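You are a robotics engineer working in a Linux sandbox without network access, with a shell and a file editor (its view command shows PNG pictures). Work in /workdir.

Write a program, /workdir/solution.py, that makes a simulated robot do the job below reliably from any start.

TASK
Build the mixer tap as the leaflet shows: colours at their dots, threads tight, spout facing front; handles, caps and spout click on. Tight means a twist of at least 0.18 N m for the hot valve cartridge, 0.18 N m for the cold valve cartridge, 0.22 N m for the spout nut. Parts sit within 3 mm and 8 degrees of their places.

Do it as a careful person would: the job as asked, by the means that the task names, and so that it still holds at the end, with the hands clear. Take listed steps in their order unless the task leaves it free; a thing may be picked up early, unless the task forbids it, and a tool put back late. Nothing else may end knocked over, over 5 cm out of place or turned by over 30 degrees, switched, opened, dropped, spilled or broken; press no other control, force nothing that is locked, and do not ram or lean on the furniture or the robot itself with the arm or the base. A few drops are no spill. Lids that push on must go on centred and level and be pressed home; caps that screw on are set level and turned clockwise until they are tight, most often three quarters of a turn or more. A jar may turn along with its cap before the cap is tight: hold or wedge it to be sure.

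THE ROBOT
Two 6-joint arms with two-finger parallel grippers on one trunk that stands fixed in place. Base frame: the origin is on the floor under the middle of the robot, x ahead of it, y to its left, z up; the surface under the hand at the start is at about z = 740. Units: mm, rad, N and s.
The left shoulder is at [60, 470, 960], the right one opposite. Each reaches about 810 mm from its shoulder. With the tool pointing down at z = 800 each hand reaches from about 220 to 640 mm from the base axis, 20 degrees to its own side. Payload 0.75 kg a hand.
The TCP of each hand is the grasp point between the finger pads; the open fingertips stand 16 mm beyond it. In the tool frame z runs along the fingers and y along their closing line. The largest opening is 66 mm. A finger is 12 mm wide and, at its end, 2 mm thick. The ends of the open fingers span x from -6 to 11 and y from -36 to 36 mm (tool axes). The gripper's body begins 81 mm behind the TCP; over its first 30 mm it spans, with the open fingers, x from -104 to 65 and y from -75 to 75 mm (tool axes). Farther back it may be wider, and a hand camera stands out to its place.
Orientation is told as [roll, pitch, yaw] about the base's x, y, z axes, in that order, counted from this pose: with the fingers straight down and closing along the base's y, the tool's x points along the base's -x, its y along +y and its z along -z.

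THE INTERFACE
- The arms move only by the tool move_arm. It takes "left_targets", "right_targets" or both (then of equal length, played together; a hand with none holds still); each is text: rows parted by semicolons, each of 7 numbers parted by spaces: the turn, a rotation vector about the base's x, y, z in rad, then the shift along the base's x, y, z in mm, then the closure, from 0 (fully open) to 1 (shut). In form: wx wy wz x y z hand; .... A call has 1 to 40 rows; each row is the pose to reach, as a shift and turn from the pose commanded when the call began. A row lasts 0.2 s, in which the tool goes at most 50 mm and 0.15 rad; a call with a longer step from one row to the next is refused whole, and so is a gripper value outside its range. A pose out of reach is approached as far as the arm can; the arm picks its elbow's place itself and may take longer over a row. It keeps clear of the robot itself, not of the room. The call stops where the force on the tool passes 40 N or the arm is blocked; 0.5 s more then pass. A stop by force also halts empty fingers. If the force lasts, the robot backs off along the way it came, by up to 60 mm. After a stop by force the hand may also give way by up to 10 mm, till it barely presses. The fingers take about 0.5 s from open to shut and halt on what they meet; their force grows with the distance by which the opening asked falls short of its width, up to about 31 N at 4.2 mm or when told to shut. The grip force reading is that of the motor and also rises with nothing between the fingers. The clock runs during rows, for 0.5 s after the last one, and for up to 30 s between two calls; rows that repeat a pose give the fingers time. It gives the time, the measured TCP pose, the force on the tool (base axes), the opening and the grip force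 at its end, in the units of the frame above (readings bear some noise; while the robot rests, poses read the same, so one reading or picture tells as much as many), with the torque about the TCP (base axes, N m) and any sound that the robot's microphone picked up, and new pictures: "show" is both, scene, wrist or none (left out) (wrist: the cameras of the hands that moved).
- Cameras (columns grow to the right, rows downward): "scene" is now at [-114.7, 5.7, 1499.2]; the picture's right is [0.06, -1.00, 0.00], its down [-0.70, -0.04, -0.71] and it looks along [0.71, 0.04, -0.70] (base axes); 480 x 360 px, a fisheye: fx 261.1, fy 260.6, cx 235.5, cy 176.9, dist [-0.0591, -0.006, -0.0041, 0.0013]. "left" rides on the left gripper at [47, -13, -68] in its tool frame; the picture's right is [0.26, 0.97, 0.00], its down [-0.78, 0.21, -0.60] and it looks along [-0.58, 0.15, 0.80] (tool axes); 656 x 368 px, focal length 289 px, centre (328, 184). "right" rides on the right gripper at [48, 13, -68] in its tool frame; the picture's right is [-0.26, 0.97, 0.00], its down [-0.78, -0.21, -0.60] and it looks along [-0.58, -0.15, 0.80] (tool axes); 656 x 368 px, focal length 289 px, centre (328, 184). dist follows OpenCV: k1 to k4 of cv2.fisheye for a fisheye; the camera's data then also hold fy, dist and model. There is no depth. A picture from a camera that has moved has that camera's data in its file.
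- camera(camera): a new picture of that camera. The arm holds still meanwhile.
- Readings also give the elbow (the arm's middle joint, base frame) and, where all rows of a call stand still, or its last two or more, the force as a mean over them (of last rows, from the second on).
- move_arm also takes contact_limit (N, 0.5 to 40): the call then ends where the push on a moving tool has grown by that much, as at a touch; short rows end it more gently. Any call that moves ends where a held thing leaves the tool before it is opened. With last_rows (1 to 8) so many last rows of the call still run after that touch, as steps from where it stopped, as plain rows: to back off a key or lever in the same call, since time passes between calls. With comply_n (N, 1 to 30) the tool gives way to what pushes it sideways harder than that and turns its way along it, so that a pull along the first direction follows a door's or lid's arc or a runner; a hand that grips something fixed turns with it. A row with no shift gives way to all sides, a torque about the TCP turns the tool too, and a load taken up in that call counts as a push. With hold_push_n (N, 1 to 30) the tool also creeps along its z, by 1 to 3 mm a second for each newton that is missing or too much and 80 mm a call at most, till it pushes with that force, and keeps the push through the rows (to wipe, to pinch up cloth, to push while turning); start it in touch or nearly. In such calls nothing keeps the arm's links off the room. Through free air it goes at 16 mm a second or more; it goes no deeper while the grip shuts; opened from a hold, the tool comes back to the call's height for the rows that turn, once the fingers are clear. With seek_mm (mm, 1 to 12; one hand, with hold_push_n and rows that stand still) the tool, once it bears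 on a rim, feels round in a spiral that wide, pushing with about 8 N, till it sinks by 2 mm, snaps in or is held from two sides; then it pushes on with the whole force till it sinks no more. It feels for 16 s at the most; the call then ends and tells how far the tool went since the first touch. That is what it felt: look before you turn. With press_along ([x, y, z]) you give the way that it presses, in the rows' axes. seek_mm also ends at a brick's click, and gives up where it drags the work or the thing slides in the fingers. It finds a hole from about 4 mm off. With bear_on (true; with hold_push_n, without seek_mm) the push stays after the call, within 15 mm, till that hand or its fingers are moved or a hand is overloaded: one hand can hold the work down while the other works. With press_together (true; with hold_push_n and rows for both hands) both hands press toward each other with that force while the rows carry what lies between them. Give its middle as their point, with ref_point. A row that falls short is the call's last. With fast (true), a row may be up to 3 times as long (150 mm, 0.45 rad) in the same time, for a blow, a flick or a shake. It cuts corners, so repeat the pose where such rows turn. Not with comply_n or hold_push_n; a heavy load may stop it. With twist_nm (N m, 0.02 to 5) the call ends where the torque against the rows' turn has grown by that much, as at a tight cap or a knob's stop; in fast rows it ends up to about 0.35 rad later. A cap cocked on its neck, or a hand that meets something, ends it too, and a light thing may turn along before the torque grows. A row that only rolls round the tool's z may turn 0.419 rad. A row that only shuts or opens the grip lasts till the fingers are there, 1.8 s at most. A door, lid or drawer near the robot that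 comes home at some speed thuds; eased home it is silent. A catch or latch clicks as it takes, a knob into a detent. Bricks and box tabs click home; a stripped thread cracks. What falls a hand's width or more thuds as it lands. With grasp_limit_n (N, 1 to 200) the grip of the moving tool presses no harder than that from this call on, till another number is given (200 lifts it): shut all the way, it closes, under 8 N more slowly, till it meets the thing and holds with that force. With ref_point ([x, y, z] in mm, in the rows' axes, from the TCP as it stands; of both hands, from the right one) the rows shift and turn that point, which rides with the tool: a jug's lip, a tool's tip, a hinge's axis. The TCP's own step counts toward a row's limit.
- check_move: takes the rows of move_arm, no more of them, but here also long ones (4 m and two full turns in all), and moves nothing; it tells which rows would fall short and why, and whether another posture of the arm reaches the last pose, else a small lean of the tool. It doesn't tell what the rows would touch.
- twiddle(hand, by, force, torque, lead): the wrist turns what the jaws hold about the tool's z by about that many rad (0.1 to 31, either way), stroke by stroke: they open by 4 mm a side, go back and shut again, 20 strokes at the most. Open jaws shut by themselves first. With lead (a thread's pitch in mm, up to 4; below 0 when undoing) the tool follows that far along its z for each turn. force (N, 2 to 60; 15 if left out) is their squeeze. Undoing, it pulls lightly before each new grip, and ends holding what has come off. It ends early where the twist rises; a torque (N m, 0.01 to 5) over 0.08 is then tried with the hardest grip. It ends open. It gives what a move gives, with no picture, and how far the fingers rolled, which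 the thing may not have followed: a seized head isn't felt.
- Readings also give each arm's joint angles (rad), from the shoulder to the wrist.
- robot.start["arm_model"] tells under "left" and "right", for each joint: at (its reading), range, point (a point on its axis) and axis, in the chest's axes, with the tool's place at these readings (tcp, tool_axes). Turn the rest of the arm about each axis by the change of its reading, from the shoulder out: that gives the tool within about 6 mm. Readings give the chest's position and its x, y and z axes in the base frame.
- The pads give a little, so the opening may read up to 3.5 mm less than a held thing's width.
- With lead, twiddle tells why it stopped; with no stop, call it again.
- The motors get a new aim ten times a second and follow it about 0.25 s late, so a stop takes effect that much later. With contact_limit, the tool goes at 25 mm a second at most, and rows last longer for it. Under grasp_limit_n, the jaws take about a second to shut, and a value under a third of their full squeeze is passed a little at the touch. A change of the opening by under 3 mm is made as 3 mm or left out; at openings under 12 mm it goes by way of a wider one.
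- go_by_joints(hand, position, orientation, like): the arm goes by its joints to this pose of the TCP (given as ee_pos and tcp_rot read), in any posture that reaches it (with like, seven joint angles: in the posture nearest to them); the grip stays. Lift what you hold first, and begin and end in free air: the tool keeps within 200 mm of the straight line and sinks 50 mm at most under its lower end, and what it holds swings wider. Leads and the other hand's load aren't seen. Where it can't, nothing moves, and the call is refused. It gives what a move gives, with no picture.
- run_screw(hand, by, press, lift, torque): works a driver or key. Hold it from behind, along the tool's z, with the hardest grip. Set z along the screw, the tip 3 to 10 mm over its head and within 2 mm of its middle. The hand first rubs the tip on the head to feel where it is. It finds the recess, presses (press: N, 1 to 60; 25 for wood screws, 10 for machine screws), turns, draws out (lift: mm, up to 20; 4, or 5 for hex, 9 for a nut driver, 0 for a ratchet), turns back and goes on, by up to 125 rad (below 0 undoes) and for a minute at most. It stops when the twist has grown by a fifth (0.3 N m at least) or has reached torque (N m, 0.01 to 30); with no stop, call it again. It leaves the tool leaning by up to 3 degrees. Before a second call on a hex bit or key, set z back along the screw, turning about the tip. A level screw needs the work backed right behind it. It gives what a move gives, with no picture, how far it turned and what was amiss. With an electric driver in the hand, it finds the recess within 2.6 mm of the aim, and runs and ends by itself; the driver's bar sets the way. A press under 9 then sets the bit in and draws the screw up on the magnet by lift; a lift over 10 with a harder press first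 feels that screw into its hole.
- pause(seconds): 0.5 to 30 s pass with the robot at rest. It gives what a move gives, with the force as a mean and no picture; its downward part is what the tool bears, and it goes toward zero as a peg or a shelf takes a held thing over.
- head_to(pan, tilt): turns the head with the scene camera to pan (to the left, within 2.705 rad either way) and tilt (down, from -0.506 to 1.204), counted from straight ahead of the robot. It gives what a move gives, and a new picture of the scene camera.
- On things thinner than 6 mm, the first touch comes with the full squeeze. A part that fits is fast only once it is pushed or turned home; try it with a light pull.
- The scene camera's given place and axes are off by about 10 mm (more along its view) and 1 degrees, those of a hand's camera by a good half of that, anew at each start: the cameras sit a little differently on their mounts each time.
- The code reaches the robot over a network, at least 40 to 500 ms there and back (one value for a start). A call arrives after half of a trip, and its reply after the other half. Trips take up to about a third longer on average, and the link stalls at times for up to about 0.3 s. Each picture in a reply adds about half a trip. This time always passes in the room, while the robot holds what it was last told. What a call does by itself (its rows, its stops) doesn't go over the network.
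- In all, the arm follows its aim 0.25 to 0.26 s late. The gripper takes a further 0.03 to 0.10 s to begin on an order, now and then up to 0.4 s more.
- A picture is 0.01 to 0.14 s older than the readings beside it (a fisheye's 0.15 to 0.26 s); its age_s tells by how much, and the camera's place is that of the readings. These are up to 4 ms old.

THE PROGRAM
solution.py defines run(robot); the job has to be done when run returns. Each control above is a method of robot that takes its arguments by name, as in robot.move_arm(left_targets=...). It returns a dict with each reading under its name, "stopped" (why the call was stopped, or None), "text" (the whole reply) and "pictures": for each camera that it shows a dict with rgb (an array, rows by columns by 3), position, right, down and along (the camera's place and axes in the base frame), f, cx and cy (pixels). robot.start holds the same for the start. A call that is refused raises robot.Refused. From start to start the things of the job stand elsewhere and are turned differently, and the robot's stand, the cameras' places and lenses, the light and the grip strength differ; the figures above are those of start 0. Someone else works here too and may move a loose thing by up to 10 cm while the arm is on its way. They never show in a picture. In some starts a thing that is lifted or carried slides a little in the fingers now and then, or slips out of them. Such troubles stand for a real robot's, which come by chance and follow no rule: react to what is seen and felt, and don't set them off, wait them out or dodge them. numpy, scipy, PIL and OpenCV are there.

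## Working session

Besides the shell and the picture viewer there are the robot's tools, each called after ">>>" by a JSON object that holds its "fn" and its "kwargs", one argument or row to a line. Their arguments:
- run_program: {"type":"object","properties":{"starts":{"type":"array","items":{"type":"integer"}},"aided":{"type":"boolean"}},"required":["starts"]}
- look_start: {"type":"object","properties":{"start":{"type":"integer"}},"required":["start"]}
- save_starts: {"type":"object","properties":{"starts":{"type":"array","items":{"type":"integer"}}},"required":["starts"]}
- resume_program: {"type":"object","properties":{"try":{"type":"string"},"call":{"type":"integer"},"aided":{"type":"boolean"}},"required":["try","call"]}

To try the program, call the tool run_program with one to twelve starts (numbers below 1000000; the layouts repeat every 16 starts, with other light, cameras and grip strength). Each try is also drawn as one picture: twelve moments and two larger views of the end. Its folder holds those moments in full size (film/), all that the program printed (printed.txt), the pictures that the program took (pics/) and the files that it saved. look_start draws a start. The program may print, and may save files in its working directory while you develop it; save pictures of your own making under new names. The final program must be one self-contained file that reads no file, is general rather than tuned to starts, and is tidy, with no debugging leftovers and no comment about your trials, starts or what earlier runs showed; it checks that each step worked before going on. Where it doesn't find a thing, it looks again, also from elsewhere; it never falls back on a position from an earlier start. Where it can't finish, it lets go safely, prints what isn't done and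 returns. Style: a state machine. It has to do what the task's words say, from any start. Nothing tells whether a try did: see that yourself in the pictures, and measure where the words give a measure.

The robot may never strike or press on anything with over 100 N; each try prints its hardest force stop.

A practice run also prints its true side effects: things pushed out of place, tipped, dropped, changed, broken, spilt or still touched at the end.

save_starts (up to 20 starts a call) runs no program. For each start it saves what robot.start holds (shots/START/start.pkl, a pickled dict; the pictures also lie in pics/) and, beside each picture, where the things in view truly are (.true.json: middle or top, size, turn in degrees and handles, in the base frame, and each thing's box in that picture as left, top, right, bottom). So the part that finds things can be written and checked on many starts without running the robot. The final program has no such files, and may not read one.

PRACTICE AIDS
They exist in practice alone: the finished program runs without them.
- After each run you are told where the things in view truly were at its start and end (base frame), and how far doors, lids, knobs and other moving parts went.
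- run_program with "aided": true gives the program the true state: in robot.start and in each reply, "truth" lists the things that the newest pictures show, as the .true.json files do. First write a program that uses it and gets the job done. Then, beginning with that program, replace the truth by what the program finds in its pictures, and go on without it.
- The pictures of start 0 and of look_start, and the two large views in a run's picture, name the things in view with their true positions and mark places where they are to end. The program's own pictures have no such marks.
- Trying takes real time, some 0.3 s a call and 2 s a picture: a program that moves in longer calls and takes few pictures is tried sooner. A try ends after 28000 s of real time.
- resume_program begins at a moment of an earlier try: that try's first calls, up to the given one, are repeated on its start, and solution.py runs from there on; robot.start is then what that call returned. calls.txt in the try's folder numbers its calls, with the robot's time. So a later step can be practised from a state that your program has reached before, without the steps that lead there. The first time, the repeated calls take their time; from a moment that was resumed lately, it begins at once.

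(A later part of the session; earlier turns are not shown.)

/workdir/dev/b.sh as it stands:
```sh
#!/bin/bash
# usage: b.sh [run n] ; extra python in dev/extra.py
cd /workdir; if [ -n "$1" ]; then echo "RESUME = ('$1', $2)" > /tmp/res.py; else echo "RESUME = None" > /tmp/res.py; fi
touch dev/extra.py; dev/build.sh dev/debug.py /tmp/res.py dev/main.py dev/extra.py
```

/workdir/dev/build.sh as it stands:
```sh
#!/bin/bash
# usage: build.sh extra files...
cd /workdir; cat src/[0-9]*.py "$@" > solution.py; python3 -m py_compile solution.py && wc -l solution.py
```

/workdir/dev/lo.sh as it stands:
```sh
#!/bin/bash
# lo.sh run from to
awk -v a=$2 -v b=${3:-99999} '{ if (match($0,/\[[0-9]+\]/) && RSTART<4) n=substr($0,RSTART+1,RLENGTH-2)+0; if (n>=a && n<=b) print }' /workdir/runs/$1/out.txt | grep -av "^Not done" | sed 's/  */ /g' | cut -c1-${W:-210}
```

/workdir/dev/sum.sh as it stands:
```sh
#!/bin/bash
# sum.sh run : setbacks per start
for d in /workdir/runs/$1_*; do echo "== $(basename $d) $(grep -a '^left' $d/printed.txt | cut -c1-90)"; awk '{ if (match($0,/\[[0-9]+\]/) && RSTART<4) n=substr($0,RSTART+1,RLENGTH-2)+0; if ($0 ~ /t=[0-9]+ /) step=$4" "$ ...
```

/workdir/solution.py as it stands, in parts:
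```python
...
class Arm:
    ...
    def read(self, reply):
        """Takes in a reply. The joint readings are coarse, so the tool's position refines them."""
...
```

```bash
cd /workdir; cp solution.py dev/final_ctx10.py; sed 's/^DROPS = .*/DROPS = [[2], [3], [5], [6], [7], [8, 9]]; SPAN = (0, 1); FAR = 200/' dev/x_drop2.py > dev/extra.py; dev/b.sh; tail -3 solution.py; python3 -c "import ast;ast.parse(open('/workdir/solution.py').read())"
```

```text
1998 solution.py
    return _finish(self)
Job.finish = finish
DROPS = [[2], [3], [5], [6], [7], [8, 9]]; SPAN = (0, 1); FAR = 200
```

>>> {"fn": "run_program", "kwargs": {
  "starts": [89,90,91,92,93,94,95,96],
  "aided": true
}}

```text
start 89: the program ran to its end; ended at 4161 s after 1601 calls; force stops 0; side effects: hk handle cold on the floor; picture: runs/062_start89/film.png
truly, at the start (base frame, mm): chrome shroud middle [626.0, -31.0, 759.0], turned -50.0 degrees; valve seal middle [635.0, 113.0, 743.0], turned 175.0 degrees; chrome shroud middle [499.0, -105.0, 759.0], turned -11.0 degrees; spout nut middle [572.0, 158.0, 750.0], turned -62.0 degrees; swan neck spout middle [539.0, -210.0, 835.0], turned -90.0 degrees; hot valve cartridge middle [392.0, 56.0, 753.0], turned -130.0 degrees; cold valve cartridge middle [537.0, 473.0, 753.0], turned -122.0 degrees; hot cross handle middle [411.0, 365.0, 755.0], turned 150.0 degrees; cold cross handle middle [369.0, -135.0, 755.0], turned 55.0 degrees; hot index cap middle [333.0, 341.0, 746.0], turned -170.0 degrees
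truly, at the end (base frame, mm): chrome shroud middle [490.0, 177.0, 801.0], turned -40.0 degrees; chrome shroud middle [490.0, 24.0, 801.0], turned 103.0 degrees; nylon gland ring middle [489.0, 99.0, 801.0], turned 33.0 degrees; spout nut middle [687.0, 80.0, 762.0], turned 176.0 degrees; swan neck spout middle [451.0, 99.0, 865.0], turned -89.0 degrees; cold valve cartridge middle [490.0, 24.0, 809.0], turned -174.0 degrees; hot cross handle middle [490.0, 176.0, 841.0], turned 90.0 degrees; cold cross handle middle [-160.0, -1035.0, 15.0], turned -132.0 degrees; hot index cap middle [490.0, 176.0, 856.0], turned 105.0 degrees; cold index cap middle [267.0, 106.0, 746.0], turned 29.0 degrees
DROP [104] red cartridge at [-109.   89.   92.]
DROP [257] blue cartridge at [ 43. 367.  48.]
DROP [487] nut at [28. 16. 94.]
GAVE UP [738] nut
DROP [771] shroud at [-137.  -75.   94.]
DROP [921] shroud at [-150. -101.  150.]
DROP [1037] blue handle at [ -60. -173.  122.]
GAVE UP [1529] blue handle
left [] clock 4160
real 2556 cpu 194 calls 1601

start 90: the program ran to its end; ended at 2030 s after 1006 calls; force stops 0; side effects: none; picture: runs/062_start90/film.png
truly, at the start (base frame, mm): valve seal middle [620.0, 138.0, 743.0], turned -10.0 degrees; chrome shroud middle [605.0, 362.0, 759.0], turned 114.0 degrees; valve seal middle [527.0, 192.0, 743.0], turned 78.0 degrees; chrome shroud middle [514.0, -117.0, 759.0], turned -17.0 degrees; nylon gland ring middle [588.0, -25.0, 743.0], turned 145.0 degrees; spout nut middle [412.0, -265.0, 750.0], turned -78.0 degrees; swan neck spout middle [489.0, -210.0, 835.0], turned -90.0 degrees; hot valve cartridge middle [589.0, 85.0, 753.0], turned 106.0 degrees; hot cross handle middle [296.0, 258.0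, 755.0], turned -56.0 degrees; cold cross handle middle [290.0, -123.0, 755.0], turned 117.0 degrees; cold index cap middle [303.0, 147.0, 746.0], turned -46.0 degrees
truly, at the end (base frame, mm): chrome shroud middle [440.0, 24.0, 801.0], turned -53.0 degrees; chrome shroud middle [441.0, 176.0, 801.0], turned -11.0 degrees; spout nut middle [440.0, 100.0, 798.0], turned 164.0 degrees; swan neck spout middle [401.0, 99.0, 865.0], turned -88.0 degrees; hot cross handle middle [440.0, 176.0, 841.0], turned 0.0 degrees; cold cross handle middle [440.0, 24.0, 841.0], turned -90.0 degrees; cold index cap middle [440.0, 24.0, 856.0], turned 44.0 degrees
DROP [127] red cartridge at [-105.   49.   91.]
DROP [300] blue cartridge at [122. 384. 143.]
DROP [499] nut at [ -30. -367.  142.]
DROP [658] shroud at [137. 211. 145.]
DROP [778] shroud at [-149. -104.   88.]
DROP [828] red handle at [-140.  155.   67.]
left [] clock 2030
real 1447 cpu 92 calls 1006

start 91: the program ran to its end; ended at 6046 s after 2656 calls; force stops 1, the hardest at 45 N; side effects: none; picture: runs/062_start91/film.png
truly, at the start (base frame, mm): valve seal middle [418.0, 287.0, 743.0], turned -85.0 degrees; chrome shroud middle [289.0, 288.0, 759.0], turned 179.0 degrees; valve seal middle [621.0, 132.0, 743.0], turned 121.0 degrees; chrome shroud middle [484.0, -156.0, 759.0], turned -178.0 degrees; nylon gland ring middle [412.0, -154.0, 743.0], turned 154.0 degrees; spout nut middle [379.0, -8.0, 750.0], turned -56.0 degrees; swan neck spout middle [539.0, -260.0, 835.0], turned -90.0 degrees; hot valve cartridge middle [355.0, 169.0, 753.0], turned -87.0 degrees; cold valve cartridge middle [471.0, 453.0, 754.0], turned -43.0 degrees; hot cross handle middle [613.0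, 244.0, 755.0], turned 75.0 degrees; cold cross handle middle [311.0, -103.0, 755.0], turned 58.0 degrees; hot index cap middle [384.0, 75.0, 746.0], turned -176.0 degrees
truly, at the end (base frame, mm): valve seal middle [490.0, -26.0, 790.0], turned 63.0 degrees; chrome shroud middle [284.0, 97.0, 760.0], turned 63.0 degrees; chrome shroud middle [494.0, 121.0, 826.0], turned -140.0 degrees; spout nut middle [490.0, 50.0, 798.0], turned -145.0 degrees; swan neck spout middle [539.0, -260.0, 835.0], turned -90.0 degrees; hot valve cartridge middle [490.0, 126.0, 814.0], turned 21.0 degrees; cold valve cartridge middle [490.0, -26.0, 809.0], turned 139.0 degrees; hot cross handle middle [613.0, 244.0, 755.0], turned 75.0 degrees; cold cross handle middle [311.0, -103.0, 755.0], turned 58.0 degrees; cold index cap middle [303.0, 2.0, 746.0], turned -89.0 degrees; leaflet middle [797.0, 109.0, 873.0], turned -81.0 degrees
GAVE UP [54] seal
GAVE UP [108] seal
GAVE UP [162] seal
GAVE UP [216] seal
GAVE UP [445] seal
DROP [487] red cartridge at [-89. 147.  69.]
GAVE UP [967] red cartridge
DROP [982] blue cartridge at [-20. 407.  55.]
DROP [1236] nut at [-31. -19.  98.]
DROP [1629] shroud at [-203.  234.  117.]
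GAVE UP [2502] shroud
DROP [2513] shroud at [ -3.  74. 143.]
REAL TIME CAP
left ['shroud', 'red handle', 'blue handle', 'red cap', 'blue cap', 'spout'] clock 6046
real 4599 cpu 470 calls 2656

start 92: the program ran to its end; ended at 2504 s after 1173 calls; force stops 0; side effects: none; picture: runs/062_start92/film.png
truly, at the start (base frame, mm): valve seal middle [280.0, 255.0, 743.0], turned -86.0 degrees; chrome shroud middle [300.0, 157.0, 759.0], turned -144.0 degrees; valve seal middle [270.0, 60.0, 743.0], turned -51.0 degrees; chrome shroud middle [337.0, -252.0, 759.0], turned 60.0 degrees; nylon gland ring middle [631.0, 63.0, 743.0], turned -85.0 degrees; spout nut middle [644.0, -70.0, 750.0], turned -36.0 degrees; swan neck spout middle [539.0, -260.0, 835.0], turned -90.0 degrees; hot valve cartridge middle [409.0, 181.0, 753.0], turned 144.0 degrees; cold valve cartridge middle [645.0, 319.0, 753.0], turned 150.0 degrees; hot cross handle middle [392.0, 361.0, 755.0], turned 72.0 degrees; cold cross handle middle [356.0, -62.0, 755.0], turned -60.0 degrees; hot index cap middle [672.0, 260.0, 746.0], turned -119.0 degrees; cold index cap middle [421.0, 71.0, 746.0], turned -4.0 degrees
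truly, at the end (base frame, mm): chrome shroud middle [491.0, 126.0, 801.0], turned -40.0 degrees; chrome shroud middle [490.0, -26.0, 801.0], turned -154.0 degrees; spout nut middle [490.0, 50.0, 798.0], turned -107.0 degrees; swan neck spout middle [451.0, 49.0, 865.0], turned -88.0 degrees; hot cross handle middle [490.0, 126.0, 841.0], turned 90.0 degrees; cold cross handle middle [490.0, -26.0, 841.0], turned 0.0 degrees; cold index cap middle [490.0, -26.0, 856.0], turned -62.0 degrees
DROP [122] red cartridge at [-80. 113.  92.]
DROP [295] blue cartridge at [-79. -20.  92.]
DROP [513] nut at [ 142. -119.  140.]
DROP [863] shroud at [-93.  75. 154.]
DROP [917] shroud at [-105. -246.  142.]
DROP [990] red handle at [-90. 313. 123.]
left [] clock 2504
real 1720 cpu 127 calls 1173

start 93: the program ran to its end; ended at 5078 s after 1877 calls; force stops 2, the hardest at 49 N; side effects: hk shroud hot on the floor; picture: runs/062_start93/film.png
truly, at the start (base frame, mm): valve seal middle [505.0, -176.0, 743.0], turned -157.0 degrees; chrome shroud middle [365.0, 98.0, 759.0], turned -44.0 degrees; chrome shroud middle [474.0, -280.0, 759.0], turned 16.0 degrees; nylon gland ring middle [648.0, 129.0, 743.0], turned 132.0 degrees; spout nut middle [663.0, -112.0, 750.0], turned -142.0 degrees; swan neck spout middle [589.0, -310.0, 835.0], turned -90.0 degrees; hot valve cartridge middle [472.0, 369.0, 753.0], turned -176.0 degrees; cold valve cartridge middle [427.0, 195.0, 753.0], turned 95.0 degrees; hot cross handle middle [598.0, 405.0, 755.0], turned -8.0 degrees; cold cross handle middle [355.0, -95.0, 755.0], turned 118.0 degrees; hot index cap middle [517.0, 240.0, 746.0], turned -15.0 degrees; cold index cap middle [681.0, -241.0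, 746.0], turned 48.0 degrees
truly, at the end (base frame, mm): valve seal middle [540.0, -76.0, 790.0], turned -95.0 degrees; chrome shroud middle [540.0, 77.0, 801.0], turned -178.0 degrees; nylon gland ring middle [541.0, 0.0, 801.0], turned 110.0 degrees; spout nut middle [540.0, 0.0, 798.0], turned -142.0 degrees; swan neck spout middle [603.0, -340.0, 835.0], turned -41.0 degrees; hot valve cartridge middle [540.0, 76.0, 809.0], turned 145.0 degrees; cold valve cartridge middle [540.0, -76.0, 809.0], turned 136.0 degrees; hot cross handle middle [540.0, 76.0, 841.0], turned 0.0 degrees; cold cross handle middle [540.0, -76.0, 841.0], turned 90.0 degrees; hot index cap middle [540.0, 76.0, 856.0], turned 23.0 degrees; cold index cap middle [540.0, -76.0, 856.0], turned 150.0 degrees
DROP [103] red cartridge at [-58. 328.  86.]
DROP [298] blue cartridge at [-113.  203.   57.]
DROP [544] nut at [ 118. -115.  107.]
DROP [864] shroud at [-174.  101.  123.]
GAVE UP [1441] shroud
DROP [1496] blue handle at [-150.  -79.  139.]
left ['spout'] clock 5078
real 2957 cpu 165 calls 1877

start 94: the program ran to its end; ended at 1856 s after 958 calls; force stops 0; side effects: none; picture: runs/062_start94/film.png
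truly, at the start (base frame, mm): valve seal middle [400.0, 0.0, 743.0], turned 89.0 degrees; chrome shroud middle [610.0, -65.0, 759.0], turned -65.0 degrees; valve seal middle [570.0, -323.0, 743.0], turned 57.0 degrees; chrome shroud middle [579.0, -237.0, 759.0], turned -39.0 degrees; nylon gland ring middle [488.0, 151.0, 743.0], turned 107.0 degrees; spout nut middle [307.0, -150.0, 750.0], turned -124.0 degrees; swan neck spout middle [539.0, -460.0, 835.0], turned -90.0 degrees; hot valve cartridge middle [294.0, 51.0, 753.0], turned 46.0 degrees; cold valve cartridge middle [586.0, 16.0, 753.0], turned 168.0 degrees; hot cross handle middle [356.0, 258.0, 755.0], turned -152.0 degrees; cold cross handle middle [283.0, -243.0, 755.0], turned -36.0 degrees; hot index cap middle [366.0, -182.0, 746.0], turned 108.0 degrees; cold index cap middle [472.0, -392.0, 746.0], turned 178.0 degrees
truly, at the end (base frame, mm): chrome shroud middle [490.0, -226.0, 801.0], turned 175.0 degrees; chrome shroud middle [490.0, -73.0, 801.0], turned -17.0 degrees; spout nut middle [490.0, -150.0, 798.0], turned -139.0 degrees; swan neck spout middle [451.0, -150.0, 865.0], turned -89.0 degrees; hot valve cartridge middle [490.0, -74.0, 809.0], turned -14.0 degrees; hot cross handle middle [490.0, -74.0, 841.0], turned 180.0 degrees; cold cross handle middle [490.0, -226.0, 841.0], turned 0.0 degrees; hot index cap middle [490.0, -74.0, 856.0], turned 27.0 degrees
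DROP [105] red cartridge at [-58. 153.  85.]
DROP [309] blue cartridge at [-164.  209.   40.]
DROP [508] nut at [-141.   13.  100.]
DROP [652] shroud at [ 86. -88.  64.]
DROP [709] shroud at [117.  63. 142.]
DROP [787] red handle at [-173.  212.  105.]
left [] clock 1856
real 1303 cpu 87 calls 958

start 95: the program ran to its end; ended at 2298 s after 973 calls; force stops 0; side effects: none; picture: runs/062_start95/film.png
truly, at the start (base frame, mm): valve seal middle [378.0, 36.0, 743.0], turned 108.0 degrees; chrome shroud middle [298.0, 95.0, 759.0], turned 149.0 degrees; chrome shroud middle [391.0, -33.0, 759.0], turned -132.0 degrees; nylon gland ring middle [570.0, -210.0, 743.0], turned 58.0 degrees; spout nut middle [585.0, -118.0, 750.0], turned -178.0 degrees; swan neck spout middle [539.0, -310.0, 835.0], turned -90.0 degrees; hot valve cartridge middle [307.0, 248.0, 753.0], turned -75.0 degrees; cold valve cartridge middle [574.0, 36.0, 753.0], turned -152.0 degrees; hot cross handle middle [611.0, 197.0, 755.0], turned 134.0 degrees; cold cross handle middle [322.0, -141.0, 755.0], turned 75.0 degrees; hot index cap middle [598.0, 277.0, 746.0], turned -13.0 degrees; cold index cap middle [637.0, -226.0, 746.0], turned -115.0 degrees
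truly, at the end (base frame, mm): chrome shroud middle [490.0, -76.0, 801.0], turned -65.0 degrees; chrome shroud middle [491.0, 76.0, 801.0], turned -134.0 degrees; nylon gland ring middle [490.0, 1.0, 801.0], turned 118.0 degrees; spout nut middle [693.0, -83.0, 761.0], turned -17.0 degrees; swan neck spout middle [451.0, 0.0, 865.0], turned -90.0 degrees; hot cross handle middle [490.0, 76.0, 841.0], turned 90.0 degrees; cold cross handle middle [490.0, -76.0, 841.0], turned -90.0 degrees; hot index cap middle [490.0, 76.0, 856.0], turned -54.0 degrees; cold index cap middle [490.0, -76.0, 856.0], turned -39.0 degrees
DROP [125] red cartridge at [-175.  246.   92.]
DROP [301] blue cartridge at [-238.   21.   86.]
DROP [494] nut at [ 24. -23.  98.]
GAVE UP [675] nut
DROP [689] shroud at [-190.  100.   78.]
DROP [767] shroud at [-147.  -24.  149.]
DROP [844] blue handle at [-172. -136.   97.]
left [] clock 2298
real 1476 cpu 117 calls 973

start 96: the program ran to its end; ended at 3140 s after 1444 calls; force stops 0; side effects: hk shroud hot on the floor; picture: runs/062_start96/film.png
truly, at the start (base frame, mm): valve seal middle [314.0, 230.0, 743.0], turned -159.0 degrees; chrome shroud middle [598.0, 248.0, 759.0], turned -87.0 degrees; valve seal middle [335.0, 144.0, 743.0], turned 151.0 degrees; chrome shroud middle [291.0, -142.0, 759.0], turned -52.0 degrees; nylon gland ring middle [474.0, 325.0, 743.0], turned 135.0 degrees; spout nut middle [617.0, -309.0, 750.0], turned -172.0 degrees; swan neck spout middle [539.0, -210.0, 835.0], turned -90.0 degrees; hot valve cartridge middle [645.0, 377.0, 753.0], turned 123.0 degrees; cold valve cartridge middle [414.0, 149.0, 757.0], turned 141.0 degrees; hot cross handle middle [644.0, 101.0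, 755.0], turned -165.0 degrees; cold cross handle middle [334.0, -47.0, 755.0], turned 126.0 degrees; cold index cap middle [370.0, 92.0, 746.0], turned -59.0 degrees
truly, at the end (base frame, mm): valve seal middle [490.0, 24.0, 790.0], turned 25.0 degrees; chrome shroud middle [491.0, 176.0, 801.0], turned 57.0 degrees; spout nut middle [490.0, 100.0, 798.0], turned -89.0 degrees; swan neck spout middle [451.0, 99.0, 865.0], turned -88.0 degrees; cold valve cartridge middle [490.0, 24.0, 809.0], turned 178.0 degrees; hot cross handle middle [490.0, 176.0, 841.0], turned -88.0 degrees; cold cross handle middle [490.0, 24.0, 841.0], turned 90.0 degrees; cold index cap middle [490.0, 24.0, 856.0], turned -121.0 degrees
DROP [144] red cartridge at [-204.   40.   54.]
DROP [300] blue cartridge at [-81.  53.  75.]
DROP [536] nut at [-172.  -45.   99.]
DROP [699] shroud at [108. 147. 133.]
DROP [772] shroud at [-200.  -46.  136.]
GAVE UP [1195] shroud
DROP [1264] blue handle at [ -95. -121.  140.]
left [] clock 3140
real 2087 cpu 141 calls 1444
```

```bash
cd /workdir; dev/lo.sh 062_start91 0 500 | head -120; ls runs/062_start91/pics | head -30
```

```text
[0] t=0 BEGIN seal
 [3] fit add_fixture 0.86 183 r[0. 0. 0.3] t[2.7 1.8 0. ]
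 [3] fit add_fixture 0.88 63 r[-0. -0. 0.9] t[-1.7 4.9 0. ]
 [3] fit add_fixture 0.88 28 r[ 0. -0. -0.3] t[-6.6 -5.1 -0. ]
BEGIN: the left camera did not find its fingers and the body
[18] t=26 RECOVER seal
[18] t=26 BEGIN seal
 [21] fit add_fixture 0.86 179 r[0. 0. 0.5] t[2.8 1.4 0. ]
 [21] fit add_fixture 0.88 63 r[-0. -0. 1.] t[-1.7 5.9 0. ]
 [21] fit add_fixture 0.78 25 r[-0. -0. -0.1] t[-8. -4.5 -0. ]
BEGIN: the left camera did not find its fingers and the body
[36] t=49 RECOVER seal
[36] t=49 BEGIN seal
 [39] fit add_fixture 0.86 182 r[0. 0. 0.5] t[ 2.9 -0.1 0. ]
 [39] fit add_fixture 0.88 63 r[-0. -0. 0.8] t[-1.6 5.5 0. ]
 [39] fit add_fixture 0.84 27 r[ 0. -0. 0.] t[-5.4 -4.4 -0. ]
BEGIN: the left camera did not find its fingers and the body
[54] t=73 RECOVER seal
[54] t=73 CHOOSE seal
[54] t=73 SURVEY seal
 [58] fit see_body 0.63 12 r[-1.6 0.3 1.3] t[ 8.1 -16.2 11.1]
 [58] found [('blue cartridge', [473.0, 458.0, 753.0])] 1.3
 [60] fit see_body 0.76 163 r[-2.7 1.6 1.9] t[-15.7 5.5 10.3]
 [60] fit see_part 0.80 67 r[ 0.1 -0. 0.1] t[-0.4 -1.3 0.8]
 [60] found [('shroud', [307.0, 292.0, 766.0]), ('seal', [436.0, 292.0, 744.0])] 0.6
 [62] fit see_body 0.77 63 r[-0.1 -0.3 0. ] t[ 3.3 -0.1 -0.5]
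 [62] fit see_part 0.94 68 r[-0. 0. -0.3] t[-5.9 2.3 0.5]
 [62] found [('red handle', [625.0, 253.0, 759.0])] 1.3
 [64] fit see_body 0.95 295 r[ 0.4 0.1 -0. ] t[ 1.3 0.3 -1.2]
 [64] fit see_part 0.64 60 r[ 0. -0. -0.7] t[ 4.8 -1. 0.2]
 [64] fit see_part 0.61 23 r[ 0. 0. -0.6] t[ 0.4 2.9 -0.1]
 [64] found [('red cartridge', [374.0, 165.0, 753.0]), ('red cap', [404.0, 80.0, 745.0])] 2.5
 [66] fit see_body 1.00 194 r[ 0.2 0.2 -0. ] t[-3.2 1.8 -1.4]
 [66] found [('seal', [639.0, 138.0, 744.0])] 0.1
 [68] fit see_body 0.97 284 r[ 0. -0.2 -0.1] t[ 5.3 -1.9 1.3]
 [68] fit see_part 0.92 35 r[0. 0. 0.3] t[ 0.4 0.9 -0.1]
 [68] found [('blue handle', [332.0, -98.0, 760.0]), ('blue cap', [324.0, 5.0, 745.0]), ('nut', [399.0, -3.0, 753.0])] 2.8
 [71] fit see_body 0.14 29 r[-2.5 2.6 -2.5] t[ 1.6 -6.1 -21.4]
 [71] found [('shroud', [469.0, -160.0, 766.0]), ('gland ring', [399.0, -155.0, 744.0])] 0.4
[71] t=125 CHOOSE seal
CHOOSE: neither hand can get the seal to its place
[71] t=125 RECOVER seal
[71] t=125 BEGIN seal
 [74] fit add_fixture 0.85 180 r[0. 0. 0.6] t[ 2.9 -0. 0. ]
 [74] fit add_fixture 0.90 65 r[-0. -0. 0.8] t[-3. 5.9 0. ]
 [74] fit add_fixture 0.78 25 r[-0. -0. -0.1] t[-4.8 -5. -0. ]
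BEGIN: the left camera did not find its fingers and the body
[90] t=180 RECOVER seal
[90] t=180 BEGIN seal
 [93] fit add_fixture 0.86 181 r[0. 0. 0.5] t[ 2.9 -0.1 0. ]
 [93] fit add_fixture 0.96 69 r[0. 0. 0.5] t[-3. 6. 0.]
 [93] fit add_fixture 0.84 27 r[ 0. -0. -0.3] t[-4.8 -4.9 -0. ]
BEGIN: the left camera did not find its fingers and the body
[108] t=203 RECOVER seal
[108] t=203 CHOOSE seal
[108] t=203 SURVEY seal
 [112] fit see_body 1.00 39 r[-0. 0.1 -0.1] t[-2.9 -1. -0.1]
 [112] found [('blue cartridge', [491.0, 465.0, 753.0])] 1.3
 [114] fit see_body 0.76 160 r[-0. -0.2 0.2] t[2.1 1.5 1.6]
 [114] fit see_part 0.74 67 r[ 0. -0. 0.2] t[-0.8 -1.6 0.1]
 [114] found [('shroud', [307.0, 292.0, 766.0]), ('seal', [436.0, 292.0, 744.0])] 0.1
 [116] fit see_body 0.77 60 r[-0. -0.2 -0.1] t[ 1.2 -0. -0.2]
 [116] fit see_part 0.92 70 r[ 0. 0. -0.3] t[-5.1 -0.7 0. ]
 [116] found [('red handle', [626.0, 251.0, 759.0])] 0.8
 [118] fit see_body 0.96 303 r[-0. -0. -0.1] t[-0.1 -0.4 0.1]
 [118] fit see_part 0.64 65 r[ 0. -0. -0.6] t[4.5 1.3 0.1]
 [118] fit see_part 0.66 25 r[0. 0. 0.3] t[ 0.4 2.4 -0. ]
 [118] found [('red cartridge', [374.0, 166.0, 753.0]), ('red cap', [404.0, 80.0, 745.0])] 1.7
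 [120] fit see_body 0.99 203 r[ 0. 0.4 -0.1] t[-3.8 0.4 -0.5]
 [120] found [('seal', [639.0, 138.0, 744.0])] 0.0
 [122] fit see_body 0.97 280 r[ 0. -0.1 -0.1] t[ 1.4 -0.7 0.3]
 [122] fit see_part 0.92 35 r[0. 0. 0.2] t[ 0.2 1.2 -0.1]
 [122] found [('blue handle', [333.0, -98.0, 760.0]), ('blue cap', [324.0, 5.0, 745.0]), ('nut', [399.0, -3.0, 753.0])] 1.7
 [125] fit see_body 0.50 105 r[ 0.4 3.1 -2.6] t[-15.9 4.5 -19.2]
 [125] fit see_part 0.92 36 r[-0.7 0.1 0.2] t[ -2.7 -13.9 4.8]
 [125] found [('shroud', [504.0, -162.0, 766.0]), ('gland ring', [430.0, -162.0, 744.0])] 0.2
[125] t=252 CHOOSE seal
CHOOSE: neither hand can get the seal to its place
[125] t=252 RECOVER seal
[125] t=252 BEGIN seal
 [128] fit add_fixture 0.88 184 r[0. 0. 0.5] t[2.9 0.1 0. ]
 [128] fit add_fixture 0.92 66 r[0. 0. 0.9] t[-2.9 5.8 0. ]
 [128] fit add_fixture 0.88 28 r[ 0. -0. -0.2] t[-4.2 -4.4 -0. ]
BEGIN: the left camera did not find its fingers and the body
[144] t=307 RECOVER seal
[144] t=307 BEGIN seal
 [147] fit add_fixture 0.85 180 r[0. 0. 0.5] t[2.8 1.5 0. ]
 [147] fit add_fixture 0.93 67 r[ 0. -0. 0.7] t[-3. 6.1 0. ]
 [147] fit add_fixture 0.82 27 r[ 0. -0. -0.2] t[-7.7 -4.3 -0. ]
BEGIN: the left camera did not find its fingers and the body
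[162] t=331 RECOVER seal
[162] t=331 CHOOSE seal
[162] t=331 SURVEY seal
 [166] fit see_body 1.00 42 r[ 0. 0.1 -0.1] t[-1.8 -0.2 -0.4]
 [166] found [('blue cartridge', [491.0, 465.0, 753.0])] 0.8
 [168] fit see_body 0.75 158 r[-0.1 -0.2 0.2] t[2.3 1.1 2.1]
 [168] fit see_part 0.76 69 r[ 0. -0. -0.] t[-0.7 -1.4 0.1]
 [168] found [('shroud', [307.0, 292.0, 766.0]), ('seal', [435.0, 292.0, 744.0])] 0.4
 [170] fit see_body 0.82 60 r[ 0. -0.2 -0.1] t[ 1.6 -0. -0.2]
 [170] fit see_part 0.91 64 r[-0. 0. -0.3] t[-5.1 -0.5 0. ]
 [170] found [('red handle', [625.0, 251.0, 760.0])] 0.8
 [172] fit see_body 0.93 293 r[-0. -0. 0.] t[0.2 0.1 0. ]
 [172] fit see_part 0.68 63 r[ 0. -0. -0.5] t[4.6 0.8 0.1]
 [172] fit see_part 0.61 23 r[0. 0. 0.3] t[ 0.1 2.2 -0. ]
 [172] found [('red cartridge', [374.0, 165.0, 753.0]), ('red cap', [403.0, 80.0, 745.0])] 1.6
 [174] fit see_body 1.00 217 r[-0. 0.4 -0.1] t[-3.3 0. -0.2]
 [174] found [('seal', [639.0, 139.0, 744.0])] 0.0
 [176] fit see_body 0.97 283 r[-0. -0. -0.1] t[ 0.8 -0.7 -0.2]
 [176] fit see_part 0.95 36 r[ 0. 0. -0.] t[ 0. 1.1 -0.1]
 [176] found [('blue handle', [332.0, -99.0, 759.0]), ('blue cap', [323.0, 5.0, 745.0]), ('nut', [399.0, -3.0, 753.0])] 1.7
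 [179] fit see_body 0.97 217 r[1.7 0.1 1.2] t[ -7.8 -11.2 9.9]
 [179] found [('shroud', [504.0, -150.0, 766.0]), ('gland ring', [432.0, -149.0, 744.0])] 0.2
[179] t=379 CHOOSE seal
CHOOSE: neither hand can get the seal to its place
[179] t=379 RECOVER seal
[179] t=379 BEGIN seal
 [182] fit add_fixture 0.85 179 r[0. 0. 0.6] t[2.9 1.5 0. ]
 [182] fit add_fixture 0.88 63 r[ 0. -0. 0.9] t[-3.1 5.9 0. ]
 [182] fit add_fixture 0.75 24 r[ 0. -0. -0.3] t[-7.8 -4.6 -0. ]
BEGIN: the left camera did not find its fingers and the body
000_left.json
000_left.png
000_right.json
000_right.png
000_scene.json
000_scene.png
004_scene.json
004_scene.png
007_left.json
007_left.png
008_left.json
008_left.png
010_left.json
010_left.png
011_left.json
011_left.png
014_left.json
014_left.png
015_left.json
015_left.png
017_left.json
017_left.png
018_left.json
018_left.png
021_left.json
021_left.png
022_left.json
022_left.png
025_scene.json
025_scene.png
```

```bash
cd /workdir; N=30 dev/sum.sh 062
```

```text
== 062_start89 left [] clock 4160
 104 (red cartridge) CARRY: test drop
 257 (blue cartridge) CARRY: test drop
 271 (blue cartridge) [271] ~~ heard: thud
 271 (blue cartridge) CARRY: the left arm was stopped: stopped in row 22 (left hand): the held thing left the tool
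 487 (nut ) CARRY: test drop
 506 (nut ) CHOOSE: neither hand can get the nut to its place
   x14
 771 (shroud ) CARRY: test drop
 875 (shroud ) FETCH: the shroud is not where it was
 919 (shroud ) [919] ~~ heard: thud
 921 (shroud ) CARRY: test drop
 952 (shroud ) CHOOSE: neither hand can get the shroud to its place
 1035 (blue handle) [1035] ~~ heard: thud
 1037 (blue handle) CARRY: test drop
 1063 (blue handle) [1063] ~~ heard: thud, thud, thud
 1095 (blue handle) SURVEY: the blue handle was not found
   x13
== 062_start90 left [] clock 2030
 127 (red cartridge) CARRY: test drop
 298 (blue cartridge) [298] ~~ heard: thud
 300 (blue cartridge) CARRY: test drop
 497 (nut ) [497] ~~ heard: thud
 499 (nut ) CARRY: test drop
 656 (shroud ) [656] ~~ heard: thud
 658 (shroud ) CARRY: test drop
 673 (shroud ) LAY_DOWN: the right arm was stopped: stopped in row 8 (right hand): the held thing left the tool
 778 (shroud ) CARRY: test drop
 828 (red handle) CARRY: test drop
 889 (blue handle) INSERT: the blue handle does not go in
== 062_start91 left ['shroud', 'red handle', 'blue handle', 'red cap', 'blue cap', 'spout'] clock 6046
 3 (seal ) BEGIN: the left camera did not find its fingers and the body
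   x3
 71 (seal ) CHOOSE: neither hand can get the seal to its place
 74 (seal ) BEGIN: the left camera did not find its fingers and the body
   x2
 125 (seal ) CHOOSE: neither hand can get the seal to its place
 128 (seal ) BEGIN: the left camera did not find its fingers and the body
   x2
 179 (seal ) CHOOSE: neither hand can get the seal to its place
 182 (seal ) BEGIN: the left camera did not find its fingers and the body
   x2
 233 (seal ) CHOOSE: neither hand can get the seal to its place
 236 (seal ) BEGIN: the left camera did not find its fingers and the body
 331 (seal ) INSPECT: the seal does not sit on the tap
 366 (seal ) CARRY: the tap's body was not seen
   x12
 487 (red cartridge) CARRY: test drop
 522 (red cartridge) INSPECT: the red cartridge does not sit on the tap
   x2
 582 (red cartridge) INSERT: the red cartridge does not go in
 604 (red cartridge) INSPECT: the red cartridge does not sit on the tap
 610 (red cartridge) FETCH: the red cartridge is not where it was
 649 (red cartridge) SURVEY: the red cartridge was not found
   x9
 982 (blue cartridge) CARRY: test drop
 1234 (nut ) [1234] ~~ heard: thud
 1235 (nut ) [1235] ~~ heard: thud
 1236 (nut ) CARRY: test drop
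 1627 (shroud ) [1627] ~~ heard: thud
 1629 (shroud ) CARRY: test drop
== 062_start92 left [] clock 2504
 122 (red cartridge) CARRY: test drop
 295 (blue cartridge) CARRY: test drop
 511 (nut ) [511] ~~ heard: thud
 513 (nut ) CARRY: test drop
 609 (nut ) FETCH: the nut is not where it was
 861 (shroud ) [861] ~~ heard: thud
 863 (shroud ) CARRY: test drop
 870 (shroud ) FETCH: the shroud is not where it was
 915 (shroud ) [915] ~~ heard: thud
 917 (shroud ) CARRY: test drop
 988 (red handle) [988] ~~ heard: thud
 990 (red handle) CARRY: test drop
 1010 (red handle) INSERT: the left hand did not get to its place
== 062_start93 left ['spout'] clock 5078
 103 (red cartridge) CARRY: test drop
 298 (blue cartridge) CARRY: test drop
 322 (blue cartridge) INSERT: the blue cartridge does not go in
   x2
 544 (nut ) CARRY: test drop
 862 (shroud ) [862] ~~ heard: thud
 863 (shroud ) [863] ~~ heard: thud, thud, thud
 864 (shroud ) CARRY: test drop
 1011 (shroud ) SURVEY: the shroud was not found
   x14
 1436 (shroud ) RECOVER: the right arm fell short
 1494 (blue handle) [1494] ~~ heard: thud
 1496 (blue handle) CARRY: test drop
 1626 (spout ) FETCH: the spout is not where it was
 1648 (spout ) SURVEY: the right arm was stopped: stopped in row 7 (right hand): the arm was blocked (hand on something outside)
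 1650 (spout ) RECOVER: the right arm was stopped: stopped in row 10 (right hand): the arm was blocked
 1661 (spout ) SURVEY: the right arm was stopped: stopped in row 4 (right hand): the force on the tool passed its limit at 49 N (the reading
 1670 (spout ) SURVEY: the right arm was stopped: stopped in row 5 (right hand): the force on the tool passed its limit at 40 N (the reading
 1696 (spout ) SURVEY: the right arm was stopped: stopped in row 8 (right hand): the arm was blocked (hand on something outside)
   x2
 1747 (spout ) SURVEY: the right arm was stopped: stopped in row 9 (right hand): the arm was blocked (hand on something outside)
 1749 (spout ) RECOVER: the right arm was stopped: stopped in row 9 (right hand): the arm was blocked (hand on something outside)
 1773 (spout ) SURVEY: the right arm was stopped: stopped in row 8 (right hand): the arm was blocked (hand on something outside)
   x3
 1844 (spout ) SURVEY: the right arm was stopped: stopped in row 9 (right hand): the arm was blocked (hand on something outside)
 1846 (spout ) RECOVER: the right arm was stopped: stopped in row 8 (right hand): the arm was blocked (hand on something outside)
 1872 (spout ) SURVEY: the right arm was stopped: stopped in row 8 (right hand): the arm was blocked (hand on something outside)
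== 062_start94 left [] clock 1856
 105 (red cartridge) CARRY: test drop
 309 (blue cartridge) CARRY: test drop
 506 (nut ) [506] ~~ heard: thud
 508 (nut ) CARRY: test drop
 652 (shroud ) CARRY: test drop
 677 (shroud ) INSERT: the shroud does not go in
 707 (shroud ) [707] ~~ heard: thud
 709 (shroud ) CARRY: test drop
 785 (red handle) [785] ~~ heard: thud
 787 (red handle) CARRY: test drop
== 062_start95 left [] clock 2298
 125 (red cartridge) CARRY: test drop
 301 (blue cartridge) CARRY: test drop
 494 (nut ) CARRY: test drop
 500 (nut ) CHOOSE: neither hand can get the nut to its place
   x14
 689 (shroud ) CARRY: test drop
 765 (shroud ) [765] ~~ heard: thud
 767 (shroud ) CARRY: test drop
 844 (blue handle) CARRY: test drop
== 062_start96 left [] clock 3140
 144 (red cartridge) CARRY: test drop
 300 (blue cartridge) CARRY: test drop
 536 (nut ) CARRY: test drop
 697 (shroud ) [697] ~~ heard: thud
 699 (shroud ) CARRY: test drop
 771 (shroud ) [771] ~~ heard: thud
 772 (shroud ) CARRY: test drop
 800 (shroud ) SURVEY: the shroud was not found
   x13
 1221 (red handle) INSERT: the red handle does not go in
 1262 (blue handle) [1262] ~~ heard: thud
 1264 (blue handle) CARRY: test drop
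```

```bash
cd /workdir; sed -n 1,200p dev/core.py; cat dev/debug.py | head -120; cat dev/raw.py
```

```text
import glob,pickle,sys,os,json
exec(''.join(open(f).read() for f in sorted(glob.glob('/workdir/src/[0-9]*.py'))))
exec(open('/workdir/dev/debug.py').read()); locate=_locate;Bench.discover=_discover; print=say
from scipy.spatial import cKDTree
def sheet(ims,cols=3,s=1.,out='/workdir/pics/m.png'):
    ims=[cv2.resize(np.ascontiguousarray(i),None,fx=s,fy=s,interpolation=cv2.INTER_AREA if s<1 else cv2.INTER_CUBIC) for i in ims]
    h=max(i.shape[0] for i in ims);w=max(i.shape[1] for i in ims);W=np.zeros((h*((len(ims)+cols-1)//cols),w*cols,3),np.uint8)
    for k,i in enumerate(ims): W[k//cols*h:k//cols*h+i.shape[0],k%cols*w:k%cols*w+i.shape[1]]=i if i.ndim==3 else i[...,None]
    cv2.imwrite(out,W[...,::-1])
def crop(view,shapes,cam,centre,half,scale=3,label=''):
    im=overlay(view,shapes,cam,'',scale); p=view.project(apply(cam,centre)); x,y=((np.array([view.width,view.height])-p)*scale).astype(int); H=half*scale
    im=np.pad(im,((H,H),(H,H),(0,0))); x=np.clip(x,0,im.shape[1]-2*H); y=np.clip(y,0,im.shape[0]-2*H); im=np.ascontiguousarray(im[y:y+2*H,x:x+2*H]); cv2.putText(im,label,(3,14),0,.5,(255,255,0),1); return im
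def bundle(par,free,views,cams,scene,reaches,cam_sd=(.15,.7),sd={},pivot=None):
    """views: list of View; cams: list of frames; scene(par,i)->shapes"""
    par=dict(par);p0=dict(par);n=len(free);tw=np.zeros((len(views),6));piv=np.array(pivot,float)
    for reach in reaches:
        N=n+6*len(views);Hs=np.zeros((N,N));g=np.zeros(N);stats=[]
        for i,v in enumerate(views):
            cam=cams[i]@displacement(tw[i],piv);S=scene(par,i);e=outline(v,S,cam,v.hidden)
            if e is None: continue
            off,sh=find_edges(v,e,reach);P=np.vstack([s.points for s in S]);idx=cKDTree(P).query(e.points)[1]
            seen=apply(cam,e.points);pull=(np.c_[e.normals,-(e.normals*seen[:,:2]).sum(1)/seen[:,2]]*v.focal/seen[:,2:])@cam[:3,:3]
            J=np.zeros((len(off),N))
            for k,f in enumerate(free): J[:,k]=((np.vstack([s.points for s in scene({**par,f:par[f]+.01},i)])-P)[idx]*pull).sum(1)/.01
            J[:,n+6*i:n+6*i+6]=np.c_[np.cross(e.points-piv,pull),pull]
            w=e.weights*np.clip((sh-2)/5,0,1)/(1+(off/(.4*reach))**2)**2/.64;Hs+=J.T*w@J;g+=J.T@(w*off);stats.append(np.average((abs(off)<1.2)&(sh>3),weights=e.weights))
        pr=np.r_[[1/sd.get(f,3)**2 for f in free],np.tile(np.r_[[1/(cam_sd[0]*DEG)**2]*3,[1/cam_sd[1]**2]*3],len(views))]
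        x=np.r_[[(par[f]-p0[f])*(f in sd) for f in free],tw.ravel()];st=np.linalg.solve(Hs+np.diag(pr),g-pr*x)
        for k,f in enumerate(free): par[f]+=st[k]
        tw+=st[n:].reshape(-1,6)
    C=np.sqrt(np.diag(inv(Hs+np.diag(pr))));print(' '.join(f'{f}={par[f]:.2f}({C[k]:.2f})' for k,f in enumerate(free)));print('share',np.array(stats));
    return par,[c@displacement(t,piv) for c,t in zip(cams,tw)]
def mkview(rgb,eye=None,width=66):
    v=View(rgb,FOCAL[0],[327.5,183.5])
    if eye is not None: v.hidden=v.cover(finger_shapes(width,60),eye,4)
    return v
FOCAL=[289.]
def states(run): return sorted(int(f[-8:-4]) for f in glob.glob(f'/workdir/runs/{run}/state*.pkl'))
_L={}
def log(run):
    if run not in _L: _L[run]={e['n']:e for e in pickle.load(open(f'/workdir/runs/{run}/log.pkl','rb'))}
    return _L[run]
def view_at(run,n,arm):
    L=log(run); m=max(k for k in L if k<n and 'left_width' in L[k]['d']); arm.read(L[m]['d'])
    class R:
        def camera(s,camera):
            p=dict(L[n]['d']['pictures'][camera]); p['rgb']=cv2.imdecode(p['rgb'],1); return dict(pictures={camera:p})
    arm.robot=R(); return arm.look()
def hl(T):
    z = T[:3, 2]; h = bearing(np.cross(T[:3, 1], UP)); return f'h{h / DEG:.0f} l{np.arcsin(z @ [np.cos(h), np.sin(h), 0]) / DEG:.0f}'
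def samples(name,*files):
    S=[s for f in files for s in pickle.load(open(f'/workdir/dev/{f}.pkl','rb')) if name in s['name']]
    for s in S:
        v=s['view']=View(s['rgb'],s['focal'],s['centre']); v.hidden=np.unpackbits(s['hidden']).reshape(v.height,v.width)>0
    return S
def bundle2(par,S,cams,scene,reaches,sd={},pivot=(0,0,10),fixed=()):
    par=dict(par);p0=dict(par);free=[f for f in par if f not in fixed];n=len(free);tw=np.zeros((len(S),6));piv=np.array(pivot,float)
    SD=dict(see_part=[.2,.2,8,2,2,.4],see_held=[1.5,1.5,8,1,1,1],inspect=[.3,.3,8,.5,.5,.4],measure=[.3,.3,8,.5,.5,.4])
    for reach in reaches:
        N=n+6*len(S);Hs=np.zeros((N,N));g=np.zeros(N);stats=[]
        for i,s in enumerate(S):
            v=s['view'];cam=cams[i]@displacement(tw[i],piv);sh_=scene(par,s,cam);e=outline(v,sh_,cam,v.hidden)
            if e is None: stats.append(0);continue
            off,sh=find_edges(v,e,reach);P=np.vstack([x.points for x in sh_]);idx=cKDTree(P).query(e.points)[1]
            seen=apply(cam,e.points);pull=(np.c_[e.normals,-(e.normals*seen[:,:2]).sum(1)/seen[:,2]]*v.focal/seen[:,2:])@cam[:3,:3]
            J=np.zeros((len(off),N))
            for k,f in enumerate(free): J[:,k]=((np.vstack([x.points for x in scene({**par,f:par[f]+.01},s,cam)])-P)[idx]*pull).sum(1)/.01
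            J[:,n+6*i:n+6*i+6]=np.c_[np.cross(e.points-piv,pull),pull]
            w=e.weights*np.clip((sh-2)/5,0,1)/(1+(off/(.4*reach))**2)**2/.64;Hs+=J.T*w@J;g+=J.T@(w*off);stats.append(np.average((abs(off)<1.2)&(sh>3),weights=e.weights))
        pr=np.r_[[1/sd.get(f,3)**2 for f in free],np.concatenate([1/(np.array(SD[s['ctx']])*[DEG,DEG,DEG,1,1,1])**2 for s in S])]
        x=np.r_[[(par[f]-p0[f])*(f in sd) for f in free],tw.ravel()];st=np.linalg.solve(Hs+np.diag(pr),g-pr*x)
        for k,f in enumerate(free): par[f]+=st[k]
        tw+=st[n:].reshape(-1,6)
    C=np.sqrt(np.diag(inv(Hs+np.diag(pr))));say(' '.join(f'{f}={par[f]:.2f}({C[k]:.2f})' for k,f in enumerate(free)));say('share',np.array(stats));
    return par,[c@displacement(t,piv) for c,t in zip(cams,tw)],tw
def zoom(s,shapes,cam,centre,mm,px=260,label=''):
    v=s['view']; half=int(mm*v.focal/apply(cam,centre)[2]); k=max(2,int(np.ceil(px/2/half)))
    return cv2.resize(crop(v,shapes,cam,centre,half,k,''),(px,px),interpolation=cv2.INTER_AREA)

def fits(name,*runs):
    S=[]
    for run in [os.path.basename(r) for p in runs for r in sorted(glob.glob(f'/workdir/runs/{p}*'))]:
        if not os.path.exists(f'/workdir/runs/{run}/fits.pkl'): continue
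        for s in pickle.load(open(f'/workdir/runs/{run}/fits.pkl','rb')):
            if name not in s['name']: continue
            rgb=cv2.imdecode(log(run)[s['n']]['d']['pictures'][s['side']]['rgb'],1); v=s['view']=View(rgb*s['gain'],s['focal'],s['centre'])
            v.hidden=np.unpackbits(np.frombuffer(zlib.decompress(s['hidden']),np.uint8)).reshape(v.height,v.width)>0; s['run']=run; S.append(s)
        _L.clear()
    return S
def replay(run,n):
    s=max(k for k in states(run) if k<n); job,st=load_state(run,s); job.__dict__.setdefault('daring',0); job.bench.__dict__.setdefault('dropped',set())
    side=log(run)[n]['kw']['camera']; job.arm=[a for a in job.arms if a.side==side][0]; view=view_at(run,n,job.arm); job.see_body(view); return job,view
def true_parts(run,n,word): return [t for t in log(run)[n]['d']['truth'] if word in t['name']]
def true_offset(run,n,job):
    b=[t for k in log(run) if k<=n for t in log(run)[k]['d'].get('truth',[]) if 'body' in t['name']][-1]; return job.bench.body.place[:3,3]*[1,1,0]-np.array(b['centre'])*[1,1,0]
def unlog(): _L.clear()
# ---- dev layer
import pickle, os, time, sys, base64, zlib
np.set_printoptions(precision=2, suppress=True, linewidth=200)
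LOG = []; KEEP = True
say = print; OUT = []
def print(*a, end='\n'):
    with open('out.txt', 'a') as f: say(*a, end=end, file=f)
SHOTS = []; FITS = []
class Spy:
    def __init__(s, robot, n=0):
        s.__dict__.update(r=robot, start=robot.start, n=n, truth={}, Refused=robot.Refused)
    def __getattr__(s, name):
        if name.startswith('__'): raise AttributeError(name)
        def call(**kw):
            d = getattr(s.r, name)(**kw); s.n += 1
            LOG.append(dict(n=s.n, name=name, kw=kw, d={**d, 'text': d['text'][:300] if name != 'camera' else '', 'pictures': {c: {**p, 'rgb': cv2.imencode('.png', p['rgb'])[1] if KEEP else None} for c, p in (d.get('pictures') or {}).items()}}))
            for l in d['text'].split('\n'):
                if l and not l.startswith(('left_', 'right_', 'chest', 'head pan', 'truth', 'clock', 'picture', 'taken', 'left joints', 'right joints', 'stops so far')): print(f'  [{s.n}] ~~', l[:300])
            if d.get('truth'): s.truth = d['truth']
            return d
        return call
    def __reduce__(s): return (int, (s.n,))
def overlay(view, shapes, frame, label, scale=2):
    im = cv2.resize((255 * (view.rgb.clip(0, 255) / 255) ** .8).astype(np.uint8), None, fx=scale, fy=scale, interpolation=cv2.INTER_CUBIC)
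    e = outline(view, shapes, frame, view.hidden) if shapes else None
    if e is not None:
        off, g = find_edges(view, e, 2)
        for p, o, gg in zip(e.pixels, off, g):
            cv2.circle(im, tuple(np.round(((p + .5) * scale - .5) * 8).astype(int).tolist()), 8, (0, 255, 0) if abs(o) < 1.2 and gg > 3 else (255, 0, 255), -1, cv2.LINE_AA, 3)
    im = np.ascontiguousarray(im[::-1, ::-1]); cv2.putText(im, label, (4, 20), 0, .7, (255, 255, 0), 2)
    return im
SPY = [None]
def snap(view, shapes, frame, label):
    n = SPY[0].n if SPY[0] else 0; k = sum(s == n for s in SHOTS); SHOTS.append(n)
    cv2.imwrite(f'o{n:04d}_{k}.jpg', overlay(view, shapes, frame, f'{n} {label}')[..., ::-1], [1, 88])
_locate = locate
QUIET = [0]
def locate(view, shapes, frame, pivot, covariance, *a, **k):
    m = _locate(view, shapes, frame, pivot, covariance, *a, **k)
    if QUIET[0]: return m
    fr = sys._getframe(1); fr = fr.f_back if fr.f_code.co_name == 'sight' else fr
    if fr.f_code.co_name in ('see_part', 'see_held', 'measure'):
        part = fr.f_locals['part']; arm = fr.f_locals['self'].arm
        FITS.append(dict(n=SPY[0].n, side=arm.side, gain=arm.gain, name=part.name, ctx=fr.f_code.co_name, share=m.share, hidden=zlib.compress(np.packbits(view.hidden).tobytes()), focal=view.focal, centre=view.centre,
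                         prior=frame @ part.place, fit=frame @ displacement(m.twist, pivot) @ part.place, frame=frame, width=arm.width))
    txt = f'{m.share:.2f} {m.count:.0f} r{np.round(m.twist[:3] / DEG, 1)} t{np.round(m.twist[3:], 1)}'
    if VERBOSE: print(f'  [{SPY[0].n}] fit', sys._getframe(2 if sys._getframe(1).f_code.co_name == 'sight' else 1).f_code.co_name, txt)
    snap(view, shapes, frame @ displacement(m.twist, pivot), txt)
    return m
_discover = Bench.discover
def discover(self, view, camera, *a, **k):
    QUIET[0] = 1; before = list(self.things); t = time.process_time()
    try: _discover(self, view, camera, *a, **k)
    finally: QUIET[0] = 0
    new = [t for t in self.things if t not in before]
    print(f'  [{SPY[0].n}] found', [(t.name, t.middle.round().tolist()) for t in new], round(time.process_time() - t, 1))
DISC = []
if 'core' not in __name__: Bench.discover = discover
VERBOSE = True
def dump():
    pickle.dump(LOG, open('log.pkl', 'wb')); pickle.dump(FITS, open('fits.pkl', 'wb'))
def save_state(state):
    pickle.dump(state, open(f'state{SPY[0].n:04d}.pkl', 'wb'))
def truth(name):
    return [(t['centre'], t['yaw'], t['tilt']) for t in SPY[0].truth if name in t['name']]
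def register():
    import types
    m = types.ModuleType(__name__); m.__dict__.update(globals()); sys.modules[__name__] = m
class Loader(pickle.Unpickler):
    def find_class(s, m, n):
        return globals()[n] if n in globals() and not m.startswith(('numpy', 'builtins', 'scipy')) else super().find_class(m, n)
def load_state(run, n):
    job, state = Loader(open(f'/workdir/runs/{run}/state{n:04d}.pkl', 'rb')).load()
    return job, state
Kind.__reduce__ = lambda k: (kind_named, ([n for n in KINDS if KINDS[n] is k][0],))
def kind_named(n): return KINDS[n]
def run(robot):
    register(); r = SPY[0] = Spy(robot); t = time.time()
    try: main(r)
    finally: dump(); say('real', round(time.time() - t), 'cpu', round(time.process_time()), 'calls', r.n)
def rx(a):
    c, s = np.cos(a), np.sin(a)
    return np.array([[1, 0, 0], [0, c, -s], [0, s, c]])
# raw.py run n1 n2 ... : raw pictures (hand pictures turned upright)
exec(open('/workdir/dev/core.py').read())
ims=[]
for a in sys.argv[1:]:
    if '_' in a: run=a; continue
    L=log(run); n=min(k for k in L if k>=int(a) and L[k]['d']['pictures']); c,p=next(iter(L[n]['d']['pictures'].items()))
    im=cv2.imdecode(p['rgb'],1); im=np.ascontiguousarray(im if c=='scene' else im[::-1,::-1]); cv2.putText(im,f'{run[-2:]} {n} {c}',(4,16),0,.55,(255,255,0),1); ims.append(im)
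sheet(ims,3 if len(ims)>4 else 2,.9 if len(ims)>4 else 1)
```

```bash
cd /workdir; python3 - <<'E'
import cv2, numpy as np
d='runs/062_start91/pics/'
ims=[cv2.imread(d+n) for n in ['007_left.png','010_left.png','014_left.png','000_left.png']]
cv2.imwrite('pics/m.png',np.vstack([np.hstack(ims[:2]),np.hstack(ims[2:])]))
E
```

```text
(no output)
```

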